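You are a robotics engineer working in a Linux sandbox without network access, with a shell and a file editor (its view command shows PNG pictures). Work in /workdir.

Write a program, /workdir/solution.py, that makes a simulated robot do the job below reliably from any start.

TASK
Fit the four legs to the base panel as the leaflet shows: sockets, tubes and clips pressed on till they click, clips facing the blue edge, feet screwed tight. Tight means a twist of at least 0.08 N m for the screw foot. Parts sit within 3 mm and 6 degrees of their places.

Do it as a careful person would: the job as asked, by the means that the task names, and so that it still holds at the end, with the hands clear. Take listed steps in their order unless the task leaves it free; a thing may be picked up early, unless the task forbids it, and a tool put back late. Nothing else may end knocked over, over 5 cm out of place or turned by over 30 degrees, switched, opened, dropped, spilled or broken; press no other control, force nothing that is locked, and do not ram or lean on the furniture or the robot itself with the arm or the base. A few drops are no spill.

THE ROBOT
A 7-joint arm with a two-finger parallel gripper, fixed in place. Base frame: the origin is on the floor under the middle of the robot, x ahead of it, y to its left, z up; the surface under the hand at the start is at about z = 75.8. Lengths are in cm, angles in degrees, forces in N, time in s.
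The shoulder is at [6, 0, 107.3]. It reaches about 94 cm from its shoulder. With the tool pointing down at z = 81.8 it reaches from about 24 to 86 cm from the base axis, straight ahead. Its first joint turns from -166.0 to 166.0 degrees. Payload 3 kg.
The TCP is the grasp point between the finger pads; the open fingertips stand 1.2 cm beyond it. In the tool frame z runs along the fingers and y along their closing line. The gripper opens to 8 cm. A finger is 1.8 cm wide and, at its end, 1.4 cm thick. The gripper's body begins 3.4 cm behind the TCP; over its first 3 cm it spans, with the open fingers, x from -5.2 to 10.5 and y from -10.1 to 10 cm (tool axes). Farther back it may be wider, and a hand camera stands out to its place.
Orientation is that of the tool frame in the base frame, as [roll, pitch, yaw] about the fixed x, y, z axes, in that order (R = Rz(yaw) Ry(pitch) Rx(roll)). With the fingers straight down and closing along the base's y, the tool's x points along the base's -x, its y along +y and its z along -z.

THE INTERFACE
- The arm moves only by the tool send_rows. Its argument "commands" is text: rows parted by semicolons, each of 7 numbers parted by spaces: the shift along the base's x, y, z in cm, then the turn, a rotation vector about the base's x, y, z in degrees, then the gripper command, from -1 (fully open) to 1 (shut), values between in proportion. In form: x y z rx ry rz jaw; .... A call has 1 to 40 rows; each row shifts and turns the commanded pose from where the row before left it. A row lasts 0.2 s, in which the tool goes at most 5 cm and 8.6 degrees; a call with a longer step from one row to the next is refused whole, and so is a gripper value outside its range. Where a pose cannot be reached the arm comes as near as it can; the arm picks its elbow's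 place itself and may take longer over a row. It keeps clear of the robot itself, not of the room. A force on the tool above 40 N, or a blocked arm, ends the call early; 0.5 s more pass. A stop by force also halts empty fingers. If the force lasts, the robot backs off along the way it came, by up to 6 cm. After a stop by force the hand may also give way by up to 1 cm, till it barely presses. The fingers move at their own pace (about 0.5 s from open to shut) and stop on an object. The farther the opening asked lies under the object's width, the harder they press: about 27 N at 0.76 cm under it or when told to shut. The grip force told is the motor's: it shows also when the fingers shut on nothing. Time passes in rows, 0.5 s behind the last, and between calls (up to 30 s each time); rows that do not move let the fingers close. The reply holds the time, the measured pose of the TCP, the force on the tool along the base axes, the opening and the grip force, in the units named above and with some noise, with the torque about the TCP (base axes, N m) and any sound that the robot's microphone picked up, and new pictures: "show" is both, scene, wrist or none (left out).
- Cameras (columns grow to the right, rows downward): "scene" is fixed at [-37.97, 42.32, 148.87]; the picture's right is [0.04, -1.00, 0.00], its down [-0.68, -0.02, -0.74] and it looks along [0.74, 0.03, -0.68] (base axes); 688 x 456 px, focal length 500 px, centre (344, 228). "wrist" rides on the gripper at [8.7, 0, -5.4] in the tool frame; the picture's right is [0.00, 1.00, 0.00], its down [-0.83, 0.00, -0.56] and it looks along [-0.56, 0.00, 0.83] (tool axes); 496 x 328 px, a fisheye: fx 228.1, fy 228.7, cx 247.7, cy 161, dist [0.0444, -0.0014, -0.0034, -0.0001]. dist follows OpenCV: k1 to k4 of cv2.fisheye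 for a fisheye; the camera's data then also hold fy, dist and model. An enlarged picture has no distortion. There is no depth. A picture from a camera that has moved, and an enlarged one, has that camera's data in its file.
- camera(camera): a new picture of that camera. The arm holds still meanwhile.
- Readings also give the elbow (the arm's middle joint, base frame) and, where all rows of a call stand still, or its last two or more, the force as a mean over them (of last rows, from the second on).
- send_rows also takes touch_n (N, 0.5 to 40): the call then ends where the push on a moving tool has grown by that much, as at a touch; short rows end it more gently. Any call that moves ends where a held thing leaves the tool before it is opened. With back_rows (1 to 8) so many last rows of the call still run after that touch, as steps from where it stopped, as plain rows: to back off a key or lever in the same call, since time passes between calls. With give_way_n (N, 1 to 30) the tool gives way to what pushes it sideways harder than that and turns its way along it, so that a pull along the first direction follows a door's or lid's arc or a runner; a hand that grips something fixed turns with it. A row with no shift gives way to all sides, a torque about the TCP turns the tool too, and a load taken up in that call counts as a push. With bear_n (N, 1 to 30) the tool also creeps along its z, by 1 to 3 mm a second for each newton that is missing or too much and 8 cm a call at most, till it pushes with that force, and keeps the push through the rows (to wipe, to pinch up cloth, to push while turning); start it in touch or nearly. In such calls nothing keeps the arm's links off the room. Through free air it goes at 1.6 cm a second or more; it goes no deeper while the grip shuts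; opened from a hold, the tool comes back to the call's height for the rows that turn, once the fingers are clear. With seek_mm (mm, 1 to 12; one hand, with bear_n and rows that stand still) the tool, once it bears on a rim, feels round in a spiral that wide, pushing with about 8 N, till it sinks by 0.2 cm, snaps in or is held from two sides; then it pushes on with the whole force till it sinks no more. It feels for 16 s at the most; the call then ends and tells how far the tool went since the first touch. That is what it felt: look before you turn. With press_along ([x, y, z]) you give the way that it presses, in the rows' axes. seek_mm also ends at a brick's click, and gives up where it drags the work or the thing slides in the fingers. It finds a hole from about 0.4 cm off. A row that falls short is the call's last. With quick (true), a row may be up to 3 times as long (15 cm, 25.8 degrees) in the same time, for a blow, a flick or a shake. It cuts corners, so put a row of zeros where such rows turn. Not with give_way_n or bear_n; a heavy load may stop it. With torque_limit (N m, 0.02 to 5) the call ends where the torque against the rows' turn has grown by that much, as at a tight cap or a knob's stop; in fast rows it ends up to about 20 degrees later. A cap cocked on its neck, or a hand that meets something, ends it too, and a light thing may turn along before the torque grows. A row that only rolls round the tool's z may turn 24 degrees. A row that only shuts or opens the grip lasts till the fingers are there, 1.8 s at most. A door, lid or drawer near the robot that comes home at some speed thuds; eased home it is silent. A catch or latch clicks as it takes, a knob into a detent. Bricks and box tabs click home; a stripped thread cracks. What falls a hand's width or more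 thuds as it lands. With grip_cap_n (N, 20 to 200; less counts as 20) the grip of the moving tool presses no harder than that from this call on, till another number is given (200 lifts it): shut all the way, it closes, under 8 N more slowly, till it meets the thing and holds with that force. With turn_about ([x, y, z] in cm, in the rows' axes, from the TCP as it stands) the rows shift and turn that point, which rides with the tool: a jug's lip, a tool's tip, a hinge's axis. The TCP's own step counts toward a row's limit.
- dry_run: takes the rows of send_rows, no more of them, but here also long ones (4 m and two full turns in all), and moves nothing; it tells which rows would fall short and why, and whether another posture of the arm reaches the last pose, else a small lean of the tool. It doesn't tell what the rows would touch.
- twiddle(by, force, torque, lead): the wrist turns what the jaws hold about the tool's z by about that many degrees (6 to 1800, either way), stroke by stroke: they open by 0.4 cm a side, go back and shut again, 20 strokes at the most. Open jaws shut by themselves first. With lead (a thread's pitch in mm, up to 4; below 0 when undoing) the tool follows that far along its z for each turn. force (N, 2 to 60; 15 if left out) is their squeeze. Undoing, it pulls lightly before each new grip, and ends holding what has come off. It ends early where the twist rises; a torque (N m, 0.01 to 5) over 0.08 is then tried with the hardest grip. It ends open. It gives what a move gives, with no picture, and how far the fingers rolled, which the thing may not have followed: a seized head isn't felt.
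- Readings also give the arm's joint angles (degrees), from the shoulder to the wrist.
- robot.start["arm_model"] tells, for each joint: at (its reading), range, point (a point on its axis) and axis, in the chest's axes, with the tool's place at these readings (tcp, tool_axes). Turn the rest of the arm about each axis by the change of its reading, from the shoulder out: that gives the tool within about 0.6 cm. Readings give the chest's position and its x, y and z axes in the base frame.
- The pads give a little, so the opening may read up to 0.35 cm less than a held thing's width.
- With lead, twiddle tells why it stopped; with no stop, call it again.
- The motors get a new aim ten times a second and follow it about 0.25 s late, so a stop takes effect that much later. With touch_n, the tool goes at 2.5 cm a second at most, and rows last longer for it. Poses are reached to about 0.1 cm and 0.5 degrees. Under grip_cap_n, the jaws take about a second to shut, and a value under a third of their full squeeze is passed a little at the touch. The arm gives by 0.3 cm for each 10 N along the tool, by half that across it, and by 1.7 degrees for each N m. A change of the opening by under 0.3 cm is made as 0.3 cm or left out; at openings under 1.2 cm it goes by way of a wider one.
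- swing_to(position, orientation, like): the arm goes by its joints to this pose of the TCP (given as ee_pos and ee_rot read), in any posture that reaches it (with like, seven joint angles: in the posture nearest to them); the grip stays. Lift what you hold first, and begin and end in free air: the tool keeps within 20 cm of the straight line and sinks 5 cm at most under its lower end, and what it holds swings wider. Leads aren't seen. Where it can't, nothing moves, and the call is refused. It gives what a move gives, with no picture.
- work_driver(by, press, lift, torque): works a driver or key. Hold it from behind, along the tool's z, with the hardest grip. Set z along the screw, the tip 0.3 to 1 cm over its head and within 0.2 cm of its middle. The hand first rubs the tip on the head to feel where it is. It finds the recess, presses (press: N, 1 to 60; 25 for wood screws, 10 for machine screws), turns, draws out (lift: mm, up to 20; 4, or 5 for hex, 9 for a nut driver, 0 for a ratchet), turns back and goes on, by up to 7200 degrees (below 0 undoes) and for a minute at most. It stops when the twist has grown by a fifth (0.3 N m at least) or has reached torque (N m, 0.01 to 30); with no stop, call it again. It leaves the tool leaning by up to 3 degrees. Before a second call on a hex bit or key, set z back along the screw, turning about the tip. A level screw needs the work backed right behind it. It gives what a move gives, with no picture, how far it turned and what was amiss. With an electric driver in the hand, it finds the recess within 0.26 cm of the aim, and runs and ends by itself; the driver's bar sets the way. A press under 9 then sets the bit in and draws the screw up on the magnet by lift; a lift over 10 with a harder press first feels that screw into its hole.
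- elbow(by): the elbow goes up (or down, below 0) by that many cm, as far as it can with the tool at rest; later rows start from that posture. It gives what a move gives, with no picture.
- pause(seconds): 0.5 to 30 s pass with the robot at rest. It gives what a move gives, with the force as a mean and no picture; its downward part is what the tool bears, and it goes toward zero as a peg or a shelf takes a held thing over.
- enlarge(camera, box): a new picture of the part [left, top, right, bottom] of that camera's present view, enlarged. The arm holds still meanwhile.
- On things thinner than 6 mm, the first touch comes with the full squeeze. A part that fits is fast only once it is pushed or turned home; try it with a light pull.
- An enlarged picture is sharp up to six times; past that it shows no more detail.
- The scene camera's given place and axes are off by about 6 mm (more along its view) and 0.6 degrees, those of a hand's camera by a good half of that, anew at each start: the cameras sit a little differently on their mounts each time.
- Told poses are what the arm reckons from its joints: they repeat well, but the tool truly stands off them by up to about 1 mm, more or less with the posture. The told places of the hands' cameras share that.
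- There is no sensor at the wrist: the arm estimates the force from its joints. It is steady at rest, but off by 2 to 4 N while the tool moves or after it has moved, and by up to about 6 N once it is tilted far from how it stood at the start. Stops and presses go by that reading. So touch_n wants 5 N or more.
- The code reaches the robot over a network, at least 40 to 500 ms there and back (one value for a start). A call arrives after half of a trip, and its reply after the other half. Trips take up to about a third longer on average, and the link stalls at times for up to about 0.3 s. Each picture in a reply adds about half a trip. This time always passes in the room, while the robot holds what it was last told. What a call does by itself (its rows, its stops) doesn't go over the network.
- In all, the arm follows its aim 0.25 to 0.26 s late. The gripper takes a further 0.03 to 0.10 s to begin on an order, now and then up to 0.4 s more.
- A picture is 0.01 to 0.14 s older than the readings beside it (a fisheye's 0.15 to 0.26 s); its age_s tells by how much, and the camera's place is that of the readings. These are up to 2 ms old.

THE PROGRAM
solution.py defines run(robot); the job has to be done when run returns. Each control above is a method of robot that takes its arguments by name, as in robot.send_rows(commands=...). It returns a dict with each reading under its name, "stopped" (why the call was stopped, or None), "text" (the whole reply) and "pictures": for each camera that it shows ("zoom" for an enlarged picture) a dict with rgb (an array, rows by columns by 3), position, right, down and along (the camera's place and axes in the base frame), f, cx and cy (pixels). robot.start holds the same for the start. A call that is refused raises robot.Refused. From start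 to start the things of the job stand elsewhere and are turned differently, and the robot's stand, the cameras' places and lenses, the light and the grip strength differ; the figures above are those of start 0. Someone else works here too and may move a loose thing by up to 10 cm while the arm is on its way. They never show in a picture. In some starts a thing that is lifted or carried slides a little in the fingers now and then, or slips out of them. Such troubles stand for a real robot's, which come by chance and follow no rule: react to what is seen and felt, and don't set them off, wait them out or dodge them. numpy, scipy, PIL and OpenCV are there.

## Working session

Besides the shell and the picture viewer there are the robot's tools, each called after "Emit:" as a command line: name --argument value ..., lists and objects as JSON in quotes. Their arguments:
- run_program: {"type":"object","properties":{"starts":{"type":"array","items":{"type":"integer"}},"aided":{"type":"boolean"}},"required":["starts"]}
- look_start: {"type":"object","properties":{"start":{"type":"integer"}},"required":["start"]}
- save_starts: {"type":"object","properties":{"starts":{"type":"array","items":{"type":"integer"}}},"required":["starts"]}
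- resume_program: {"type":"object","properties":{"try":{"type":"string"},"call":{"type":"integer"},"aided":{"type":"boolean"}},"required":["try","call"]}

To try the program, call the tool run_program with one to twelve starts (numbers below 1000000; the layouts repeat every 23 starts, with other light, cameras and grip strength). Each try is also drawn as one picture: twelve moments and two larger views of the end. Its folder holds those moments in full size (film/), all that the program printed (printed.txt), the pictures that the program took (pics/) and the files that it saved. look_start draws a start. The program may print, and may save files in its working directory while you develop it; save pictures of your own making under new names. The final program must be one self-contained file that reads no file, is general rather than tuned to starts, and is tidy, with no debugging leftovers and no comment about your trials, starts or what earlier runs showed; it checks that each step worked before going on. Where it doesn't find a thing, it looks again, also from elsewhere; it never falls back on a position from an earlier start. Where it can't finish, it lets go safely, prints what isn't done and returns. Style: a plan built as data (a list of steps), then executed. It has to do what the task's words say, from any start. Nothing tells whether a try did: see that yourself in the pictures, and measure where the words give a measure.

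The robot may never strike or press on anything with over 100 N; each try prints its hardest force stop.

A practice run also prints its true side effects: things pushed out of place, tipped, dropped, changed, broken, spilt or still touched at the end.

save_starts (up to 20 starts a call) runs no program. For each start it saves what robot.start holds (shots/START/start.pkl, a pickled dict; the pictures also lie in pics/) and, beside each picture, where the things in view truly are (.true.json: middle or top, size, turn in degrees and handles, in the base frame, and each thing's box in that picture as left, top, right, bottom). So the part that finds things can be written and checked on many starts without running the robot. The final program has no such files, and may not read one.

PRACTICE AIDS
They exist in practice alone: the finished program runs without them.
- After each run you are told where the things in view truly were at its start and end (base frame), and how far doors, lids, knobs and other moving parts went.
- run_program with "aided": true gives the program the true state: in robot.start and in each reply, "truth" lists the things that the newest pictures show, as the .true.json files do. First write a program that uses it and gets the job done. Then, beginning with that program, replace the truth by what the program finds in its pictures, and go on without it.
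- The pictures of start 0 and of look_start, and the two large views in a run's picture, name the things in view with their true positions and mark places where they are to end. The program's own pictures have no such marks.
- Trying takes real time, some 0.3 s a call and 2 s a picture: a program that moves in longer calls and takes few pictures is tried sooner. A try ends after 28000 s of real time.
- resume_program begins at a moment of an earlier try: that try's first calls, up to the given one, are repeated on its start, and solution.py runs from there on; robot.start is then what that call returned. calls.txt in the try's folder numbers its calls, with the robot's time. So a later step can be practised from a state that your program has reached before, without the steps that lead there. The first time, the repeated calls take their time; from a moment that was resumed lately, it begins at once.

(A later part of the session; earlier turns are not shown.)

View /tmp/m.png

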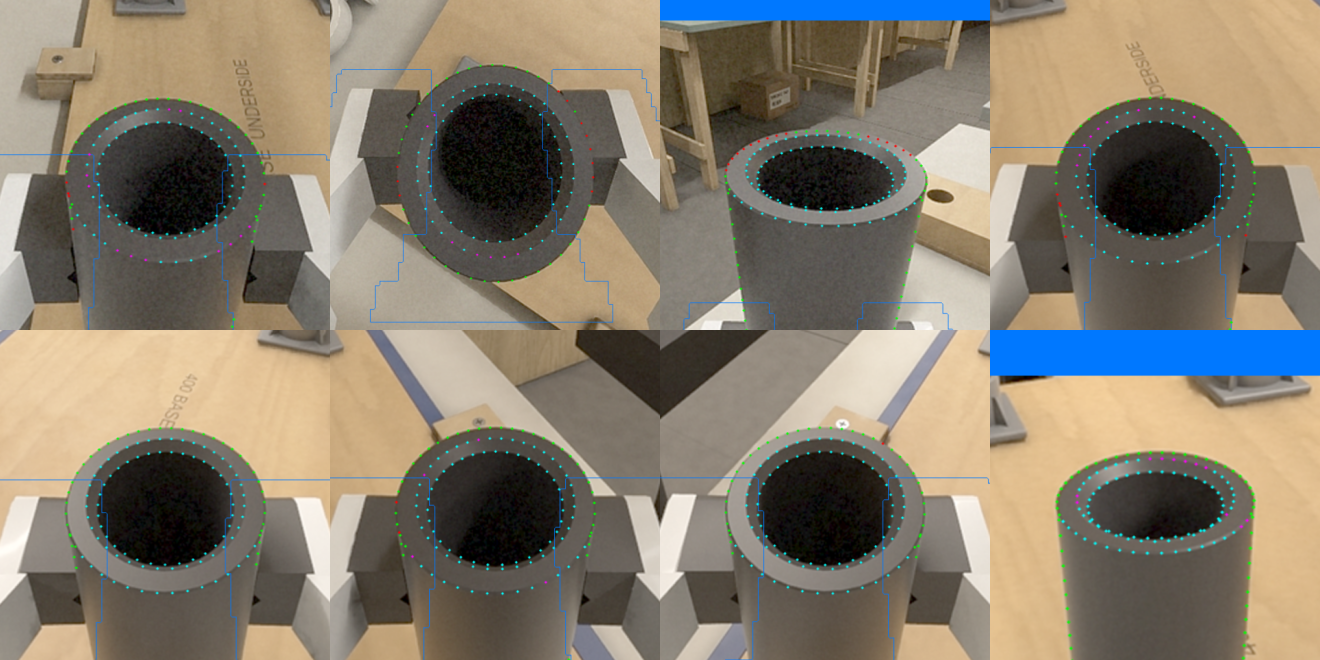

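```bash
cd /workdir && wc -l src/*.py dev/*.py && cat dev/mk && cat src/00_base.py src/10_shapes.py
```

```text
   108 src/00_base.py
   211 src/10_shapes.py
   232 src/20_view.py
   119 src/30_fit.py
   217 src/35_find.py
   148 src/40_arm.py
   212 src/50_motion.py
   201 src/60_plan.py
   451 src/70_job.py
    47 dev/cal0.py
    37 dev/cal1.py
    64 dev/dbg.py
    23 dev/e1.py
    21 dev/e2.py
    23 dev/e3.py
    42 dev/e4.py
    16 dev/e5.py
    54 dev/e6.py
    19 dev/e7.py
    31 dev/e8.py
    62 dev/lib.py
     6 dev/maps.py
     8 dev/mont.py
    20 dev/t_clip.py
    30 dev/t_dims.py
    16 dev/t_ends.py
     9 dev/t_find.py
    14 dev/t_ik.py
    13 dev/t_panel.py
    24 dev/t_plan.py
    12 dev/truth.py
     9 dev/vm.py
    71 dev/x0.py
  2570 total
#!/bin/bash
cd /workdir; for f in src/*.py; do cat $f; echo; echo; done | python -c "
import sys,re
s=re.sub(r'\n{4,}','\n\n\n',sys.stdin.read()).rstrip()+'\n'
open('solution.py','w').write(s)"
if [ "$1" != clean ]; then cat dev/dbg.py "$@" >> solution.py; fi; python -c "import ast;ast.parse(open('/workdir/solution.py').read())"
"""Fits four legs (socket, tube, clip, screw foot) to a base panel.

The hand camera is calibrated on the panel's holes, the table is surveyed, and a list of steps is
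worked off. Each step looks at its part, plans a grip, measures the part in the hand, fits it and
checks the result. Lengths are in cm, forces in N, angles in degrees; poses are 4 x 4 matrices.
"""
import heapq
import itertools
import math
from collections.abc import Callable
from dataclasses import dataclass, replace
from functools import cached_property, lru_cache

import cv2
import numpy as np
from scipy.ndimage import minimum_filter
from scipy.optimize import least_squares
from scipy.sparse.csgraph import dijkstra
from scipy.spatial import cKDTree
from scipy.spatial.transform import Rotation

TABLE_Z = 74.0
PANEL_Z = 75.8
X, Y, Z = np.eye(3)

# Panel frame: origin on its top, amid the legs; x leads away from the blue edge.
LEG_PLACES = np.array([[8.2, 15.0, 0], [8.2, -15.0, 0], [-8.2, 15.0, 0], [-8.2, -15.0, 0]])
PEG_PLACES = np.array([[a, b, 0] for a in (-1.6, 1.6) for b in (-1.6, 1.6)])
HOLE_PLACES = (LEG_PLACES[:, None] + PEG_PLACES).reshape(-1, 3)


class Trouble(Exception):
    """An action did not work out; the step may be tried again."""


# ---------------------------------------------------------------- geometry

def unit(v):
    v = np.asarray(v, float)
    return v / np.maximum(np.linalg.norm(v, axis=-1, keepdims=True), 1e-12)


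def pose(position=(0, 0, 0), rotation=None):
    result = np.eye(4)
    result[:3, 3] = position
    if rotation is not None:
        result[:3, :3] = rotation
    return result


def shift(x=0.0, y=0.0, z=0.0):
    return pose((x, y, z))


def turn(axis, degrees):
    return pose(rotation=Rotation.from_rotvec(unit(axis) * math.radians(degrees)).as_matrix())


def twist(vector):
    """The pose for a shift and a rotation vector (radians)."""
    return pose(vector[:3], Rotation.from_rotvec(vector[3:6]).as_matrix())


def frame(position, z_axis, x_hint):
    z_axis = unit(z_axis)
    y_axis = unit(np.cross(z_axis, x_hint))
    return pose(position, np.column_stack([np.cross(y_axis, z_axis), y_axis, z_axis]))


def inverse(matrix):
    return np.linalg.inv(matrix)


def apply(matrix, points):
    return np.asarray(points, float) @ np.swapaxes(matrix[..., :3, :3], -1, -2) + (
        matrix[:3, 3] if matrix.ndim == 2 else matrix[..., None, :3, 3])


def moved(matrix, offset):
    result = np.array(matrix)
    result[..., :3, 3] += offset
    return result


def heading(degrees):
    return np.array([math.cos(math.radians(degrees)), math.sin(math.radians(degrees)), 0.0])


def bearing(vector):
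    return math.degrees(math.atan2(vector[1], vector[0]))


def angle_between(a, b):
    return np.degrees(np.arccos(np.clip(np.sum(unit(a) * unit(b), axis=-1), -1, 1)))


def roll_pitch_yaw(matrix):
    yaw = bearing(matrix[:3, 0])
    rest = turn(Z, -yaw) @ matrix
    return [bearing([rest[1, 1], -rest[1, 2]]), bearing([rest[0, 0], -rest[2, 0]]), yaw]


def difference(start, end):
    """Shift and rotation vector (degrees, base axes) that lead from one pose to another."""
    rotation = Rotation.from_matrix(end[:3, :3] @ start[:3, :3].T)
    return end[:3, 3] - start[:3, 3], np.degrees(rotation.as_rotvec())


# ---------------------------------------------------------------- shapes

class Solid:
    """A box, or a cylinder about its z, less any hollows."""

    def __init__(self, low, high, is_round=False, hollows=(), at=None):
        low, high = np.array(low, float), np.array(high, float)
        self.pose = (np.eye(4) if at is None else at) @ pose((low + high) / 2)
        self.back = inverse(self.pose)
        self.half, self.is_round, self.hollows = (high - low) / 2, is_round, hollows

    def distance(self, points):
        local = np.abs(apply(self.back, points))
        if self.is_round:
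            gaps = [np.hypot(local[..., 0], local[..., 1]) - self.half[0], local[..., 2] - self.half[2]]
        else:
            gaps = [local[..., axis] - self.half[axis] for axis in range(3)]
        distance = np.sqrt(sum(np.maximum(gap, 0) ** 2 for gap in gaps))
        distance += np.minimum(np.maximum.reduce(gaps), 0)
        for hollow in self.hollows:
            distance = np.maximum(distance, -hollow.distance(points))
        return distance

    def span(self, eye, rays):
        """How far along each ray the outer form is entered and left."""
        start, way = apply(self.back, eye), rays @ self.pose[:3, :3]
        way = np.where(np.abs(way) < 1e-9, 1e-9, way)
        first, second = (-self.half - start) / way, (self.half - start) / way
        enter, leave = np.minimum(first, second), np.maximum(first, second)
        if not self.is_round:
            return enter.max(-1), leave.min(-1)
        square = (way[..., :2] ** 2).sum(-1)
        middle = -(way[..., :2] @ start[:2]) / square
        root = middle ** 2 - (start[:2] @ start[:2] - self.half[0] ** 2) / square
        reach = np.where(root > 0, np.sqrt(np.abs(root)), -1e6)
        return np.maximum(middle - reach, enter[..., 2]), np.minimum(middle + reach, leave[..., 2])

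    def hit(self, eye, rays):
        enter, leave = self.span(eye, rays)
        gaps = [hollow.span(eye, rays) for hollow in self.hollows]
        for gap_start, gap_end in gaps * len(gaps):
            enter = np.where((gap_start <= enter) & (enter < gap_end), gap_end, enter)
        return np.where((enter < leave) & (leave > 0), enter, np.inf)

    def skin(self, spacing):
        """Points all over the surface."""
        ticks = [np.linspace(-h, h, int(np.ceil(2 * h / spacing)) + 1) for h in self.half]
        points = np.stack(np.meshgrid(*ticks, indexing="ij"), -1).reshape(-1, 3)
        points = points[(np.abs(points) > self.half - 1e-6).any(1)]
        if self.is_round:
            points[:, :2] = unit(points[:, :2]) * np.abs(points[:, :2]).max(1, keepdims=True)
        points = apply(self.pose, points)
        return points[self.distance(points) < 0.01]


def cylinder(radius, bottom, top, hollows=(), at=None):
    return Solid((-radius, -radius, bottom), (radius, radius, top), True, hollows, at)


def rim(radius, z, at=(0, 0, 0), arc=(0, 360), spacing=0.3):
    """Points and tangents along a level circle."""
    count = max(8, int(math.radians(arc[1] - arc[0]) * radius / spacing))
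    angles = np.radians(arc[0] + (arc[1] - arc[0]) * (np.arange(count) + 0.5) / count)
    c, s, zero = np.cos(angles), np.sin(angles), np.zeros(count)
    return np.column_stack([radius * c + at[0], radius * s + at[1], zero + z, -s, c, zero])


def line(start, end, spacing=0.3):
    start, end = np.array(start, float), np.array(end, float)
    count = max(2, int(np.linalg.norm(end - start) / spacing))
    points = start + (end - start) * ((np.arange(count) + 1) / (count + 1))[:, None]
    return np.hstack([points, np.tile(unit(end - start), (count, 1))])


def box_edges(low, high, spacing=0.3):
    corners = list(itertools.product(*zip(low, high)))
    return [line(a, b, spacing) for a, b in itertools.combinations(corners, 2)
            if sum(p != q for p, q in zip(a, b)) == 1]


class Shape:
    """Solids for clearance and sight, with the edges and round flanks that pictures show."""

    def __init__(self, name, solids, edges=(), flanks=(), shade="any"):
        self.name, self.solids, self.flanks, self.shade = name, solids, flanks, shade
        self.edges = np.vstack(edges) if len(edges) else np.zeros((0, 6))
        corners = np.vstack([apply(solid.pose, solid.half * list(itertools.product((-1, 1), repeat=3)))
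                             for solid in solids])
        self.bounds = Solid(corners.min(0), corners.max(0))
        self.middle = self.bounds.pose[:3, 3]

    def distance(self, points):
        return np.minimum.reduce([solid.distance(points) for solid in self.solids])

    def hit(self, eye, rays):
        return np.minimum.reduce([solid.hit(eye, rays) for solid in self.solids])

    @cached_property
    def skin(self):
        return np.vstack([solid.skin(0.6) for solid in self.solids])


SOCKET_HEIGHT, PEG_LENGTH, SOCKET_FLOOR = 3.9, 1.1, 1.5
TUBE_LENGTH, TUBE_RADIUS = 11.5, 1.55
CLIP_HEIGHT = 2.4
FOOT_HEIGHT, STEM_LENGTH = 5.2, 2.6
BLOCK_HEIGHT = 3.2

SOCKET = Shape(
    "socket",
    [Solid((-2.8, -2.8, PEG_LENGTH), (2.8, 2.8, SOCKET_FLOOR)),
     cylinder(2.05, SOCKET_FLOOR, SOCKET_HEIGHT, [cylinder(1.63, 1.0, 4.5), cylinder(1.8, 3.65, 4.5)])]
    + [cylinder(0.38, 0, PEG_LENGTH, at=pose(place)) for place in PEG_PLACES]
    + [Solid((2.0, -0.11, SOCKET_FLOOR), (2.5, 0.11, 3.0), at=turn(Z, a)) for a in (45, 135, 225, 315)],
    box_edges((-2.78, -2.78, 1.17), (2.78, 2.78, 1.46))
    + [rim(2.04, SOCKET_HEIGHT), rim(1.8, SOCKET_HEIGHT), rim(1.63, 3.6, spacing=0.6)],
    [(2.04, SOCKET_FLOOR, SOCKET_HEIGHT)], "grey")

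TUBE = Shape(
    "tube", [cylinder(TUBE_RADIUS, 0, TUBE_LENGTH)],
    [rim(1.53, 0.05), rim(1.53, TUBE_LENGTH - 0.05)], [(1.535, 0, TUBE_LENGTH)], "black")

# The clip's gap opens along its x; the plate is on the other side.
CLIP = Shape(
    "clip",
    [cylinder(2.04, 0, CLIP_HEIGHT, [cylinder(1.64, -1, 3), Solid((0, -0.93, -1), (3, 0.93, 3))]),
     Solid((-3.0, -2.3, 0), (-2.6, 2.3, CLIP_HEIGHT)), Solid((-2.6, -0.69, 0.3), (-1.9, 0.69, 2.1))],
    box_edges((-2.98, -2.28, 0.03), (-2.62, 2.28, 2.37))
    + [rim(radius, z, arc=(31, 329)) for radius in (1.64, 2.04) for z in (0, CLIP_HEIGHT)]
    + [line((1.42, side * 0.82, z), (1.77, side * 1.02, z), 0.12) for side in (-1, 1) for z in (0, CLIP_HEIGHT)],
    [(2.04, 0, CLIP_HEIGHT)], "white")

FOOT = Shape(
    "foot",
    [cylinder(0.85, 0, 0.25), cylinder(1.0, 0.25, STEM_LENGTH), cylinder(1.58, STEM_LENGTH, 4.0),
     cylinder(2.65, 4.0, FOOT_HEIGHT - 0.05)],
    [rim(0.85, 0.03), rim(1.58, STEM_LENGTH + 0.03), rim(2.65, 4.0), rim(2.65, FOOT_HEIGHT - 0.1)],
    [(1.0, 0.3, STEM_LENGTH), (1.58, STEM_LENGTH, 4.0), (2.65, 4.0, FOOT_HEIGHT)], "black")

BLOCK = Shape(
    "block", [Solid((-14, -3.3, 0), (14, 3.3, BLOCK_HEIGHT))],
    box_edges((-14, -3.3, 0), (14, 3.3, BLOCK_HEIGHT), 0.6), shade="wood")

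PANEL = Shape(
    "panel",
    [Solid((-14.3, -20, -1.8), (13.2, 20, 0)), Solid((-17.3, -1.5, -1.8), (-13.3, 1.5, 0.9))]
    + [Solid((12.1, y - 1.5, -1.8), (16.3, y + 1.5, 0.9)) for y in (-6.1, 6.1)])

HOLES = Shape("holes", [Solid((-4, -4, -1), (4, 4, 0))], [rim(0.41, 0, place, spacing=0.15) for place in PEG_PLACES])

# The leaflet leans back on its stand; its lower edge and its view from above make it out.
LEAN = shift(z=0.5) @ turn(Y, 30)
LEAFLET = Shape(
    "leaflet", [Solid((0, -21.2, 0), (0.3, 21.2, 30.2), at=LEAN), Solid((0, -21.2, 0), (19, 21.2, 0.4)),
                Solid((7, -21.2, 0), (19, 21.2, 10))],
    [line(apply(LEAN, (0, *start)), apply(LEAN, (0, *end)), spacing) for start, end, spacing in (
        ((-6.3, 2.1), (-19.0, 2.1), 0.4), ((-6.3, 10.85), (-19.0, 10.85), 0.4), ((-6.3, 2.1), (-6.3, 10.85), 0.4),
        ((-19.0, 2.1), (-19.0, 10.85), 0.4), ((-21.0, 0.1), (21.0, 0.1), 1.0))])

# The room in the panel's frame: the table's top and what lies behind and beside it.
TABLE_X, TABLE_Y = (-21.0, 54.0), (-65.0, 65.0)
OVER_TABLE = Shape("table", [Solid((TABLE_X[0], TABLE_Y[0], -10), (TABLE_X[1], TABLE_Y[1], 100))])
WALLS = Shape("walls", [Solid((55, -150, -80), (80, 150, 150)), Solid((-150, -110, -80), (80, -74, 150))])


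def hand_shape(opening):
    """The gripper with its camera, in the tool's frame."""
    solids = []
    for side in (np.eye(4), turn(Z, 180)):
        at = side @ shift(y=opening / 2)
        solids += [Solid((-0.9, 0, -0.9), (0.9, 1.5, 1.2), at=at),
                   Solid((-1.0, 0.4, -1.7), (1.0, 2.0, -0.9), at=at),
                   Solid((-1.1, 0.8, -3.4), (1.1, 2.6, -1.7), at=at)]
    return Shape("hand", solids + HAND_BODY)


HAND_BODY = [
    Solid((-2.1, -10.1, -6.0), (2.1, 10.1, -3.4)), Solid((-3.0, -10.2, -11.5), (3.0, 10.2, -6.0)),
    Solid((-5.2, -2.2, -8.8), (-2.7, 2.2, -4.2)), Solid((7.5, -1.5, -8.3), (11.1, 1.5, -4.4)),
    Solid((3.0, -0.7, -10.3), (7.5, 0.7, -6.3)), cylinder(4.6, -28.0, -10.5),
    Solid((3.0, -2.2, -15.5), (11.5, 2.2, -11.0), at=turn(Z, -45))]

# The hand camera in the tool's frame (right, down, along), and its fisheye lens.
CAMERA = pose((8.7, 0, -5.4), np.array([[0, 1, 0], [-0.827, 0, -0.562], [-0.562, 0, 0.827]]).T)


@dataclass(eq=False)
class Thing:
    shape: Shape
    pose: np.ndarray
    score: float = 1.0
    fitted: bool = False
    ends_known: bool = False
    failures: int = 0

    @property
    def middle(self):
        return apply(self.pose, self.shape.middle)

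    @property
    def base(self):
        """The height of its lowest point."""
        return apply(self.pose, self.shape.skin)[:, 2].min()

    def distance(self, points):
        return self.shape.distance(apply(inverse(self.pose), points))

    def hit(self, eye, rays):
        return self.shape.hit(apply(inverse(self.pose), eye), rays @ self.pose[:3, :3])
```

```bash
cd /workdir && cat src/20_view.py src/30_fit.py
```

```text
# ---------------------------------------------------------------- pictures

class View:
    """One picture with its camera. `mount` corrects the told place of the camera."""

    def __init__(self, picture, mount=None, tool=None, opening=8.0):
        self.rgb = np.asarray(picture["rgb"])
        self.told = pose(picture["position"], np.column_stack(
            [picture["right"], picture["down"], picture["along"]]))
        self.focal = float(picture["f"])
        self.centre = np.array([picture["cx"], picture["cy"]], float) - 0.3
        self.tool, self.opening = tool, opening
        self.set_mount(np.eye(4) if mount is None else mount)
        smooth = cv2.GaussianBlur(self.rgb.astype(np.float32), (0, 0), 0.8)
        self.log_rgb = np.log(smooth + 12.0)

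    def set_mount(self, mount):
        self.camera = self.told @ mount
        self.eye = self.camera[:3, 3]

    def project(self, points):
        local = (points - self.eye) @ self.camera[:3, :3]
        return self.focal * local[..., :2] / np.maximum(local[..., 2:], 1e-3) + self.centre

    def depth(self, points):
        return (points - self.eye) @ self.camera[:3, 2]

    def on_level(self, pixels, z):
        """Where the rays through these pixels meet the level z."""
        flat = (np.atleast_2d(pixels) - self.centre) / self.focal
        rays = np.column_stack([flat, np.ones(len(flat))]) @ self.camera[:3, :3].T
        return self.eye + rays * ((z - self.eye[2]) / np.minimum(rays[:, 2], -1e-3))[:, None]

    def inside(self, pixels, border=3):
        rows, columns = self.rgb.shape[:2]
        return ((pixels > border) & (pixels < [columns - 1 - border, rows - 1 - border])).all(-1)

    @cached_property
    def hand_depth(self):
        """The depth of the hand at each pixel; infinite where it is not in the picture."""
        rows, columns = self.rgb.shape[:2]
        pixels = np.stack(np.meshgrid(np.arange(2, columns + 2, 4), np.arange(2, rows + 2, 4)), -1)
        rays = np.dstack([(pixels - self.centre) / self.focal, np.ones(pixels.shape[:2])]) @ self.camera[:3, :3].T
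        hand = Thing(Shape("hand", hand_shape(self.opening).solids[:7]), self.tool)
        margin = 2 * int(self.focal * 0.004 + 1) + 1
        depth = minimum_filter(hand.hit(self.eye, rays), margin)
        return depth.repeat(4, 0).repeat(4, 1)[:rows, :columns].astype(np.float32)

    def shows(self, points):
        pixels, depth = self.project(points), self.depth(points)
        inside = self.inside(pixels) & (depth > 1)
        columns, rows = np.moveaxis(np.where(inside[..., None], pixels, 0).astype(int), -1, 0)
        return inside & (depth < self.hand_depth[rows, columns] - 0.1)

    @cached_property
    def gradient(self):
        """The slope of brightness or warmth at sharp edges; soft shadows are left out."""
        best = np.zeros(self.rgb.shape[:2] + (2,), np.float32)
        for image in (self.log_rgb[..., 0], 0.8 * cv2.GaussianBlur(warmth(self.log_rgb), (0, 0), 0.7)):
            fine = np.dstack([cv2.Scharr(image, -1, 1, 0), cv2.Scharr(image, -1, 0, 1)]) / 32
            soft = cv2.GaussianBlur(fine, (0, 0), 3.0)
            share = ((fine - soft) * fine).sum(-1) / ((fine ** 2).sum(-1) + 1e-9)
            fine *= np.clip(1.8 * share, 0, 1)[..., None]
            best = np.where(((fine ** 2).sum(-1) > (best ** 2).sum(-1))[..., None], fine, best)
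        return best

    @cached_property
    def faint(self):
        """The slope at which an edge counts by half."""
        return 0.006 + 4 * float(np.median(np.linalg.norm(self.gradient, axis=-1)))

    @cached_property
    def neutral(self):
        """The warmth of the bare table."""
        light = self.log_rgb[::4, ::4, 2]
        return float(np.percentile(warmth(self.log_rgb[::4, ::4])[light > np.percentile(light, 75)], 30))

    def strength(self, slope):
        return slope ** 2 / (slope ** 2 + self.faint ** 2)

    @cached_property
    def edge_maps(self):
        """Nearness to edges, for 16 directions from dark to light and then for 8 of either sense."""
        size = np.linalg.norm(self.gradient, axis=-1) + 1e-9
        strength = self.strength(size) * np.isinf(self.hand_depth)
        maps = []
        for degrees in np.arange(16) * 22.5:
            along = np.maximum(self.gradient @ heading(degrees)[:2].astype(np.float32) / size, 0)
            edges = (255 * strength * np.clip(9 * along - 7.7, 0, 1)).astype(np.uint8)
            maps.append(cv2.GaussianBlur(cv2.dilate(edges, np.ones((2, 2))), (0, 0), 0.9))
        return np.array(maps + [np.maximum(maps[index], maps[index + 8]) for index in range(8)])


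def sample(image, pixels):
    """Bilinear samples of an image at an array (rows, columns, 2) of places."""
    return cv2.remap(image, np.asarray(pixels, np.float32), None, cv2.INTER_LINEAR,
                     borderMode=cv2.BORDER_REPLICATE)


class Grid:
    """A level map; its rows run along the x of `origin` and its columns along the y."""

    def __init__(self, origin, x_range, y_range, step):
        self.origin, self.step = origin, step
        self.xs, self.ys = np.arange(*x_range, step), np.arange(*y_range, step)
        self.local = np.stack(np.meshgrid(self.xs, self.ys, [0.0], indexing="ij"), -1)[:, :, 0]

    def points(self, z):
        points = apply(self.origin, self.local)
        points[..., 2] = z
        return points

    def place(self, row, column, z):
        return np.append(apply(self.origin, self.local[row, column])[:2], z)


def warmth(log_rgb):
    """High on wood, low on blue and whatever the brightness."""
    return log_rgb[..., 0] - log_rgb[..., 2]


def correlate(image, kernel):
    return cv2.filter2D(image.astype(np.float32), -1, kernel.astype(np.float32),
                        borderType=cv2.BORDER_CONSTANT)


def kernel_axes(radius, step, degrees=0.0):
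    """Coordinates along and across a heading for the cells of a square kernel."""
    ticks = np.arange(-round(radius / step), round(radius / step) + 1) * step
    x, y = np.meshgrid(ticks, ticks, indexing="ij")
    c, s, _ = heading(degrees)
    return c * x + s * y, c * y - s * x


def averaging(mask):
    return mask / max(mask.sum(), 1)


def guess_panel(view):
    """Rough pose of the panel, a wooden oblong with a blue edge, and how well it matches."""
    grid = Grid(np.eye(4), (-50, 110), (-100, 110), 0.5)
    points = grid.points(PANEL_Z)
    pixels = view.project(points)
    seen = view.inside(pixels) & (view.depth(points) > 5)
    colour = sample(view.log_rgb, pixels)
    reach = np.hypot(points[..., 0], points[..., 1])
    near = seen & (reach > 35) & (reach < 90)
    if near.sum() < 500:
        return None, 0.0
    tone, light = warmth(colour), colour.mean(-1)
    neutral = np.percentile(tone[near & (light > np.percentile(light[near], 60))], 30)
    wood = np.clip((tone - neutral - 0.2) / 0.2, 0, 1) * seen
    blue = np.clip((neutral - tone - 0.15) / 0.2, 0, 1) * seen
    best = (None, 0.0)
    for degrees in range(-180, 180, 4):
        u, v = kernel_axes(29, grid.step, degrees)
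        top = (abs(u) < 13) & (abs(v) < 19.5)
        rim = (abs(u + 0.5) < 17.5) & (abs(v) < 23.5) & ((abs(u + 0.5) > 14.5) | (abs(v) > 21))
        edge = (abs(u + 14) < 1.0) & (abs(v) < 20)
        score = correlate(wood, averaging(top) - averaging(rim)) + correlate(blue, averaging(edge))
        score[(reach < 30) | (reach > 90)] = 0
        row, column = np.unravel_index(score.argmax(), score.shape)
        if score[row, column] > best[1]:
            best = (pose(grid.place(row, column, PANEL_Z)) @ turn(Z, degrees), float(score[row, column]))
    return best


def dark_dots(view):
    """Middles (pixels) of the small dark spots on wood."""
    size = max(9, int(view.focal * 2.4 / (view.eye[2] - PANEL_Z)) | 1)
    around = cv2.medianBlur(view.rgb, size).astype(np.float32) + 1
    ratio = view.rgb[..., 0] / around[..., 0]
    spots = (ratio < 0.62) & (around[..., 0] > 1.3 * around[..., 2])
    count, labels, stats, _ = cv2.connectedComponentsWithStats(spots.astype(np.uint8))
    dots = []
    for label in range(1, count):
        if 4 < stats[label, cv2.CC_STAT_AREA] < 0.3 * size * size:
            rows, columns = np.nonzero(cv2.dilate((labels == label).astype(np.uint8), np.ones((3, 3))))
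            weight = np.clip((0.85 - ratio[rows, columns]) / 0.3, 0, 1)
            dots.append([np.average(columns, weights=weight), np.average(rows, weights=weight)])
    return np.array(dots).reshape(-1, 2)


def match_holes(view, guess):
    """The panel pose near a guess that explains the most dark dots as holes, and their number."""
    pixels = dark_dots(view)
    best = (guess, 0, 0.0)
    for depth in (-1.0, 0.0, 1.0) if len(pixels) >= 6 else ():
        dots = view.on_level(pixels, PANEL_Z + depth) - depth * Z
        tree = cKDTree(dots)
        for degrees in np.arange(-12, 12.1, 1.0):
            turned = guess @ turn(Z, degrees)
            holes = apply(turned, HOLE_PLACES)
            offsets = (dots[:, None] - holes).reshape(-1, 3)
            offsets = offsets[np.linalg.norm(offsets, axis=1) < 8]
            if len(offsets):
                misses = tree.query(holes + offsets[:, None])[0]
                votes = np.clip(1.2 - misses / 0.6, 0, 1).sum(1)
                top = votes.argmax()
                if votes[top] > best[2]:
                    best = (moved(turned, offsets[top]), int((misses[top] < 0.6).sum()), votes[top])
    return best[:2]


def calibrate(views, panel):
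    """Camera mount and panel pose from the holes in several views, the residual and the count."""
    dots = [dark_dots(view) for view in views]
    state = np.zeros(10)

    def place(values):
        for view in views:
            view.set_mount(twist(values[:6]))
        return panel @ twist([*values[6:9], 0, 0, values[9]])

    def residuals(values, pairs):
        holes = apply(place(values), HOLE_PLACES)
        errors = [(view.project(holes[index]) - pixels).ravel() for view, index, pixels in pairs]
        return np.concatenate(errors + [values[:3] * 0.3, values[3:6] * 15, values[8:9] * 40])

    for gate in (1.2, 0.5, 0.2):
        holes = apply(place(state), HOLE_PLACES)
        pairs = []
        for view, pixels in zip(views, dots):
            if len(pixels):
                distance, nearest = cKDTree(view.on_level(pixels, holes[0, 2])).query(holes)
                pairs.append((view, np.nonzero(distance < gate)[0], pixels[nearest[distance < gate]]))
        solution = least_squares(residuals, state, loss="soft_l1", f_scale=0.3, args=(pairs,))
        state = solution.x
    used = sum(len(index) >= 6 for _, index, _ in pairs)
    return twist(state[:6]), place(state), float(np.std(solution.fun)), used


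# ---------------------------------------------------------------- fitting shapes to pictures

def outline(shape, eye):
    """The edge points seen from `eye` (part's frame), their tangents, and which are its contour.

    At a contour point the cross product of sight line and tangent points off the part.
    """
    rows = [shape.edges]
    for radius, bottom, top in shape.flanks:
        if math.hypot(eye[0], eye[1]) > 1.02 * radius:
            aside = math.degrees(math.acos(radius / math.hypot(eye[0], eye[1])))
            for foot in radius * heading(bearing(eye) + aside), radius * heading(bearing(eye) - aside):
                if shape.distance(foot + (bottom + top) / 2 * Z) < 0.05:
                    rows.append(line(foot + bottom * Z, foot + top * Z))
    points, tangents = np.hsplit(np.vstack(rows), 2)
    normals = np.cross(unit(points - eye), tangents)
    left, right = (shape.hit(eye, unit(points + side * unit(normals) - eye)) for side in (0.07, -0.07))
    seen = (np.maximum(left, right) > np.linalg.norm(points - eye, axis=1) - 0.25)
    seen &= (np.linalg.norm(normals, axis=1) > 0.3) & (np.isfinite(left) | np.isfinite(right))
    tangents = np.where(np.isinf(right)[:, None], -tangents, tangents)
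    return points[seen], tangents[seen], (np.isinf(left) | np.isinf(right))[seen]


class Trace:
    """A thing's visible edge points in one view, with the picture's edges across each of them."""

    def __init__(self, thing, view, others, reach):
        points, tangents, contour = outline(thing.shape, apply(inverse(thing.pose), view.eye))
        points, tangents = apply(thing.pose, points), tangents @ thing.pose[:3, :3].T
        seen = view.shows(points) & ~hidden(points, view.eye, others)
        self.share = seen.sum() / max(len(seen), 1)
        self.points, tangents, self.contour = points[seen], tangents[seen], contour[seen]
        self.normals = unit(np.cross(self.points - view.eye, tangents))
        self.scale = view.focal / max(view.depth(thing.middle), 5)
        self.offsets = np.arange(-math.ceil(reach * self.scale) - 1, math.ceil(reach * self.scale) + 2) / self.scale
        self.peaks = self.places = np.zeros((len(self.points), len(self.offsets) - 2))
        if not len(self.points):
            return
        pixels = view.project(self.points[:, None] + self.normals[:, None] * self.offsets[:, None])
        along = unit(view.project(self.points + 0.01 * tangents) - view.project(self.points))[:, None]
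        across = along[..., ::-1] * [1, -1]
        across *= np.sign((across * (pixels[:, -1:] - pixels[:, :1])).sum(-1, keepdims=True))
        gradient = sum(sample(view.gradient, pixels + step * along) for step in (-1.2, 0, 1.2)) / 3
        slope = (gradient * across).sum(-1)
        signed = (self.contour & (thing.shape.shade == "black"))[:, None]
        slope = np.where(signed, np.maximum(slope, 0), np.abs(slope))
        before, here, after = slope[:, :-2], slope[:, 1:-1], slope[:, 2:]
        aligned = np.clip(5 * here / (np.linalg.norm(gradient, axis=-1)[:, 1:-1] + 1e-9) - 3.7, 0, 1)
        self.peaks = ((here >= before) & (here > after)) * view.strength(here) * aligned
        self.bold = np.sqrt(here / (here + 0.1))
        fraction = 0.5 * (before - after) / np.minimum(before - 2 * here + after, -1e-9)
        self.places = self.offsets[1:-1] + np.clip(fraction, -0.5, 0.5) / self.scale

    def pull(self, shifts, spread):
        """Where the picture draws each point to, and how surely."""
        spread = max(spread, 0.8 / self.scale)
        votes = self.peaks * self.bold * np.exp(-0.5 * ((self.places - shifts[:, None]) / spread) ** 2)
        total = votes.sum(1) + 1e-9
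        return (votes * self.places).sum(1) / total, total / (total + 0.12) / spread ** 2

    def support(self):
        slack = max(0.08, 1.2 / self.scale)
        return (self.peaks * np.exp(-0.5 * (self.places / slack) ** 4)).max(1)


def hidden(points, eye, things):
    """Which points lie behind one of the things."""
    distances = np.linalg.norm(points - eye, axis=1)
    rays, result = unit(points - eye), np.zeros(len(points), bool)
    for thing in things if len(points) else ():
        off_ray = np.linalg.norm(np.cross(thing.middle - eye, rays), axis=1)
        if off_ray.min() < np.linalg.norm(thing.shape.bounds.half):
            result |= thing.hit(eye, rays) < distances - 0.35
    return result


ON_LEVEL = (1.5, 1.5, 0.05, 0.4, 0.4, 30)


def fit(thing, views, others=(), freedom=ON_LEVEL, pivot=None, spreads=(0.3, 0.15, 0.08, 0.04)):
    """The thing moved so that its edges match the views, with its score.

    `freedom` tells how far it is likely to shift and turn along the axes of `pivot`.
    """
    pivot = pose(thing.middle) if pivot is None else pivot
    back, start = inverse(pivot), thing.pose
    stiffness = np.diag(1 / np.append(freedom[:3], np.radians(freedom[3:])) ** 2)
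    thing = replace(thing)
    for spread in spreads:
        traces = [Trace(thing, view, others, 2.5 * spread + 0.1) for view in views]
        traces = [trace for trace in traces if len(trace.points)]
        if not traces:
            break
        normals = np.vstack([trace.normals for trace in traces]) @ pivot[:3, :3]
        levers = apply(back, np.vstack([trace.points for trace in traces]))
        jacobian = np.hstack([normals, np.cross(levers, normals)])
        cuts = np.cumsum([len(trace.points) for trace in traces])[:-1]
        so_far = back @ thing.pose @ inverse(start) @ pivot
        so_far = np.append(so_far[:3, 3], Rotation.from_matrix(so_far[:3, :3]).as_rotvec())
        step = np.zeros(6)
        for _ in range(4):
            pulls = [trace.pull(shifts, spread) for trace, shifts in zip(traces, np.split(jacobian @ step, cuts))]
            wanted, weights = np.hstack(pulls)
            weighted = jacobian.T * weights * 0.2
            step = np.linalg.solve(weighted @ jacobian + stiffness, weighted @ wanted - stiffness @ so_far)
        thing.pose = pivot @ twist(step) @ back @ thing.pose
    thing.score = match(thing, views, others)
    return thing


def match(thing, views, others=()):
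    """The share of a thing's edges that the views show where they should be."""
    found, expected = 0.0, 12.0
    for view in views:
        trace = Trace(thing, view, others, 0.15)
        if len(trace.points):
            weights = np.where(trace.contour, 1.0, 0.15 if thing.shape.shade == "black" else 0.7)
            found, expected = found + weights @ trace.support(), expected + weights.sum()
    return found / expected
```

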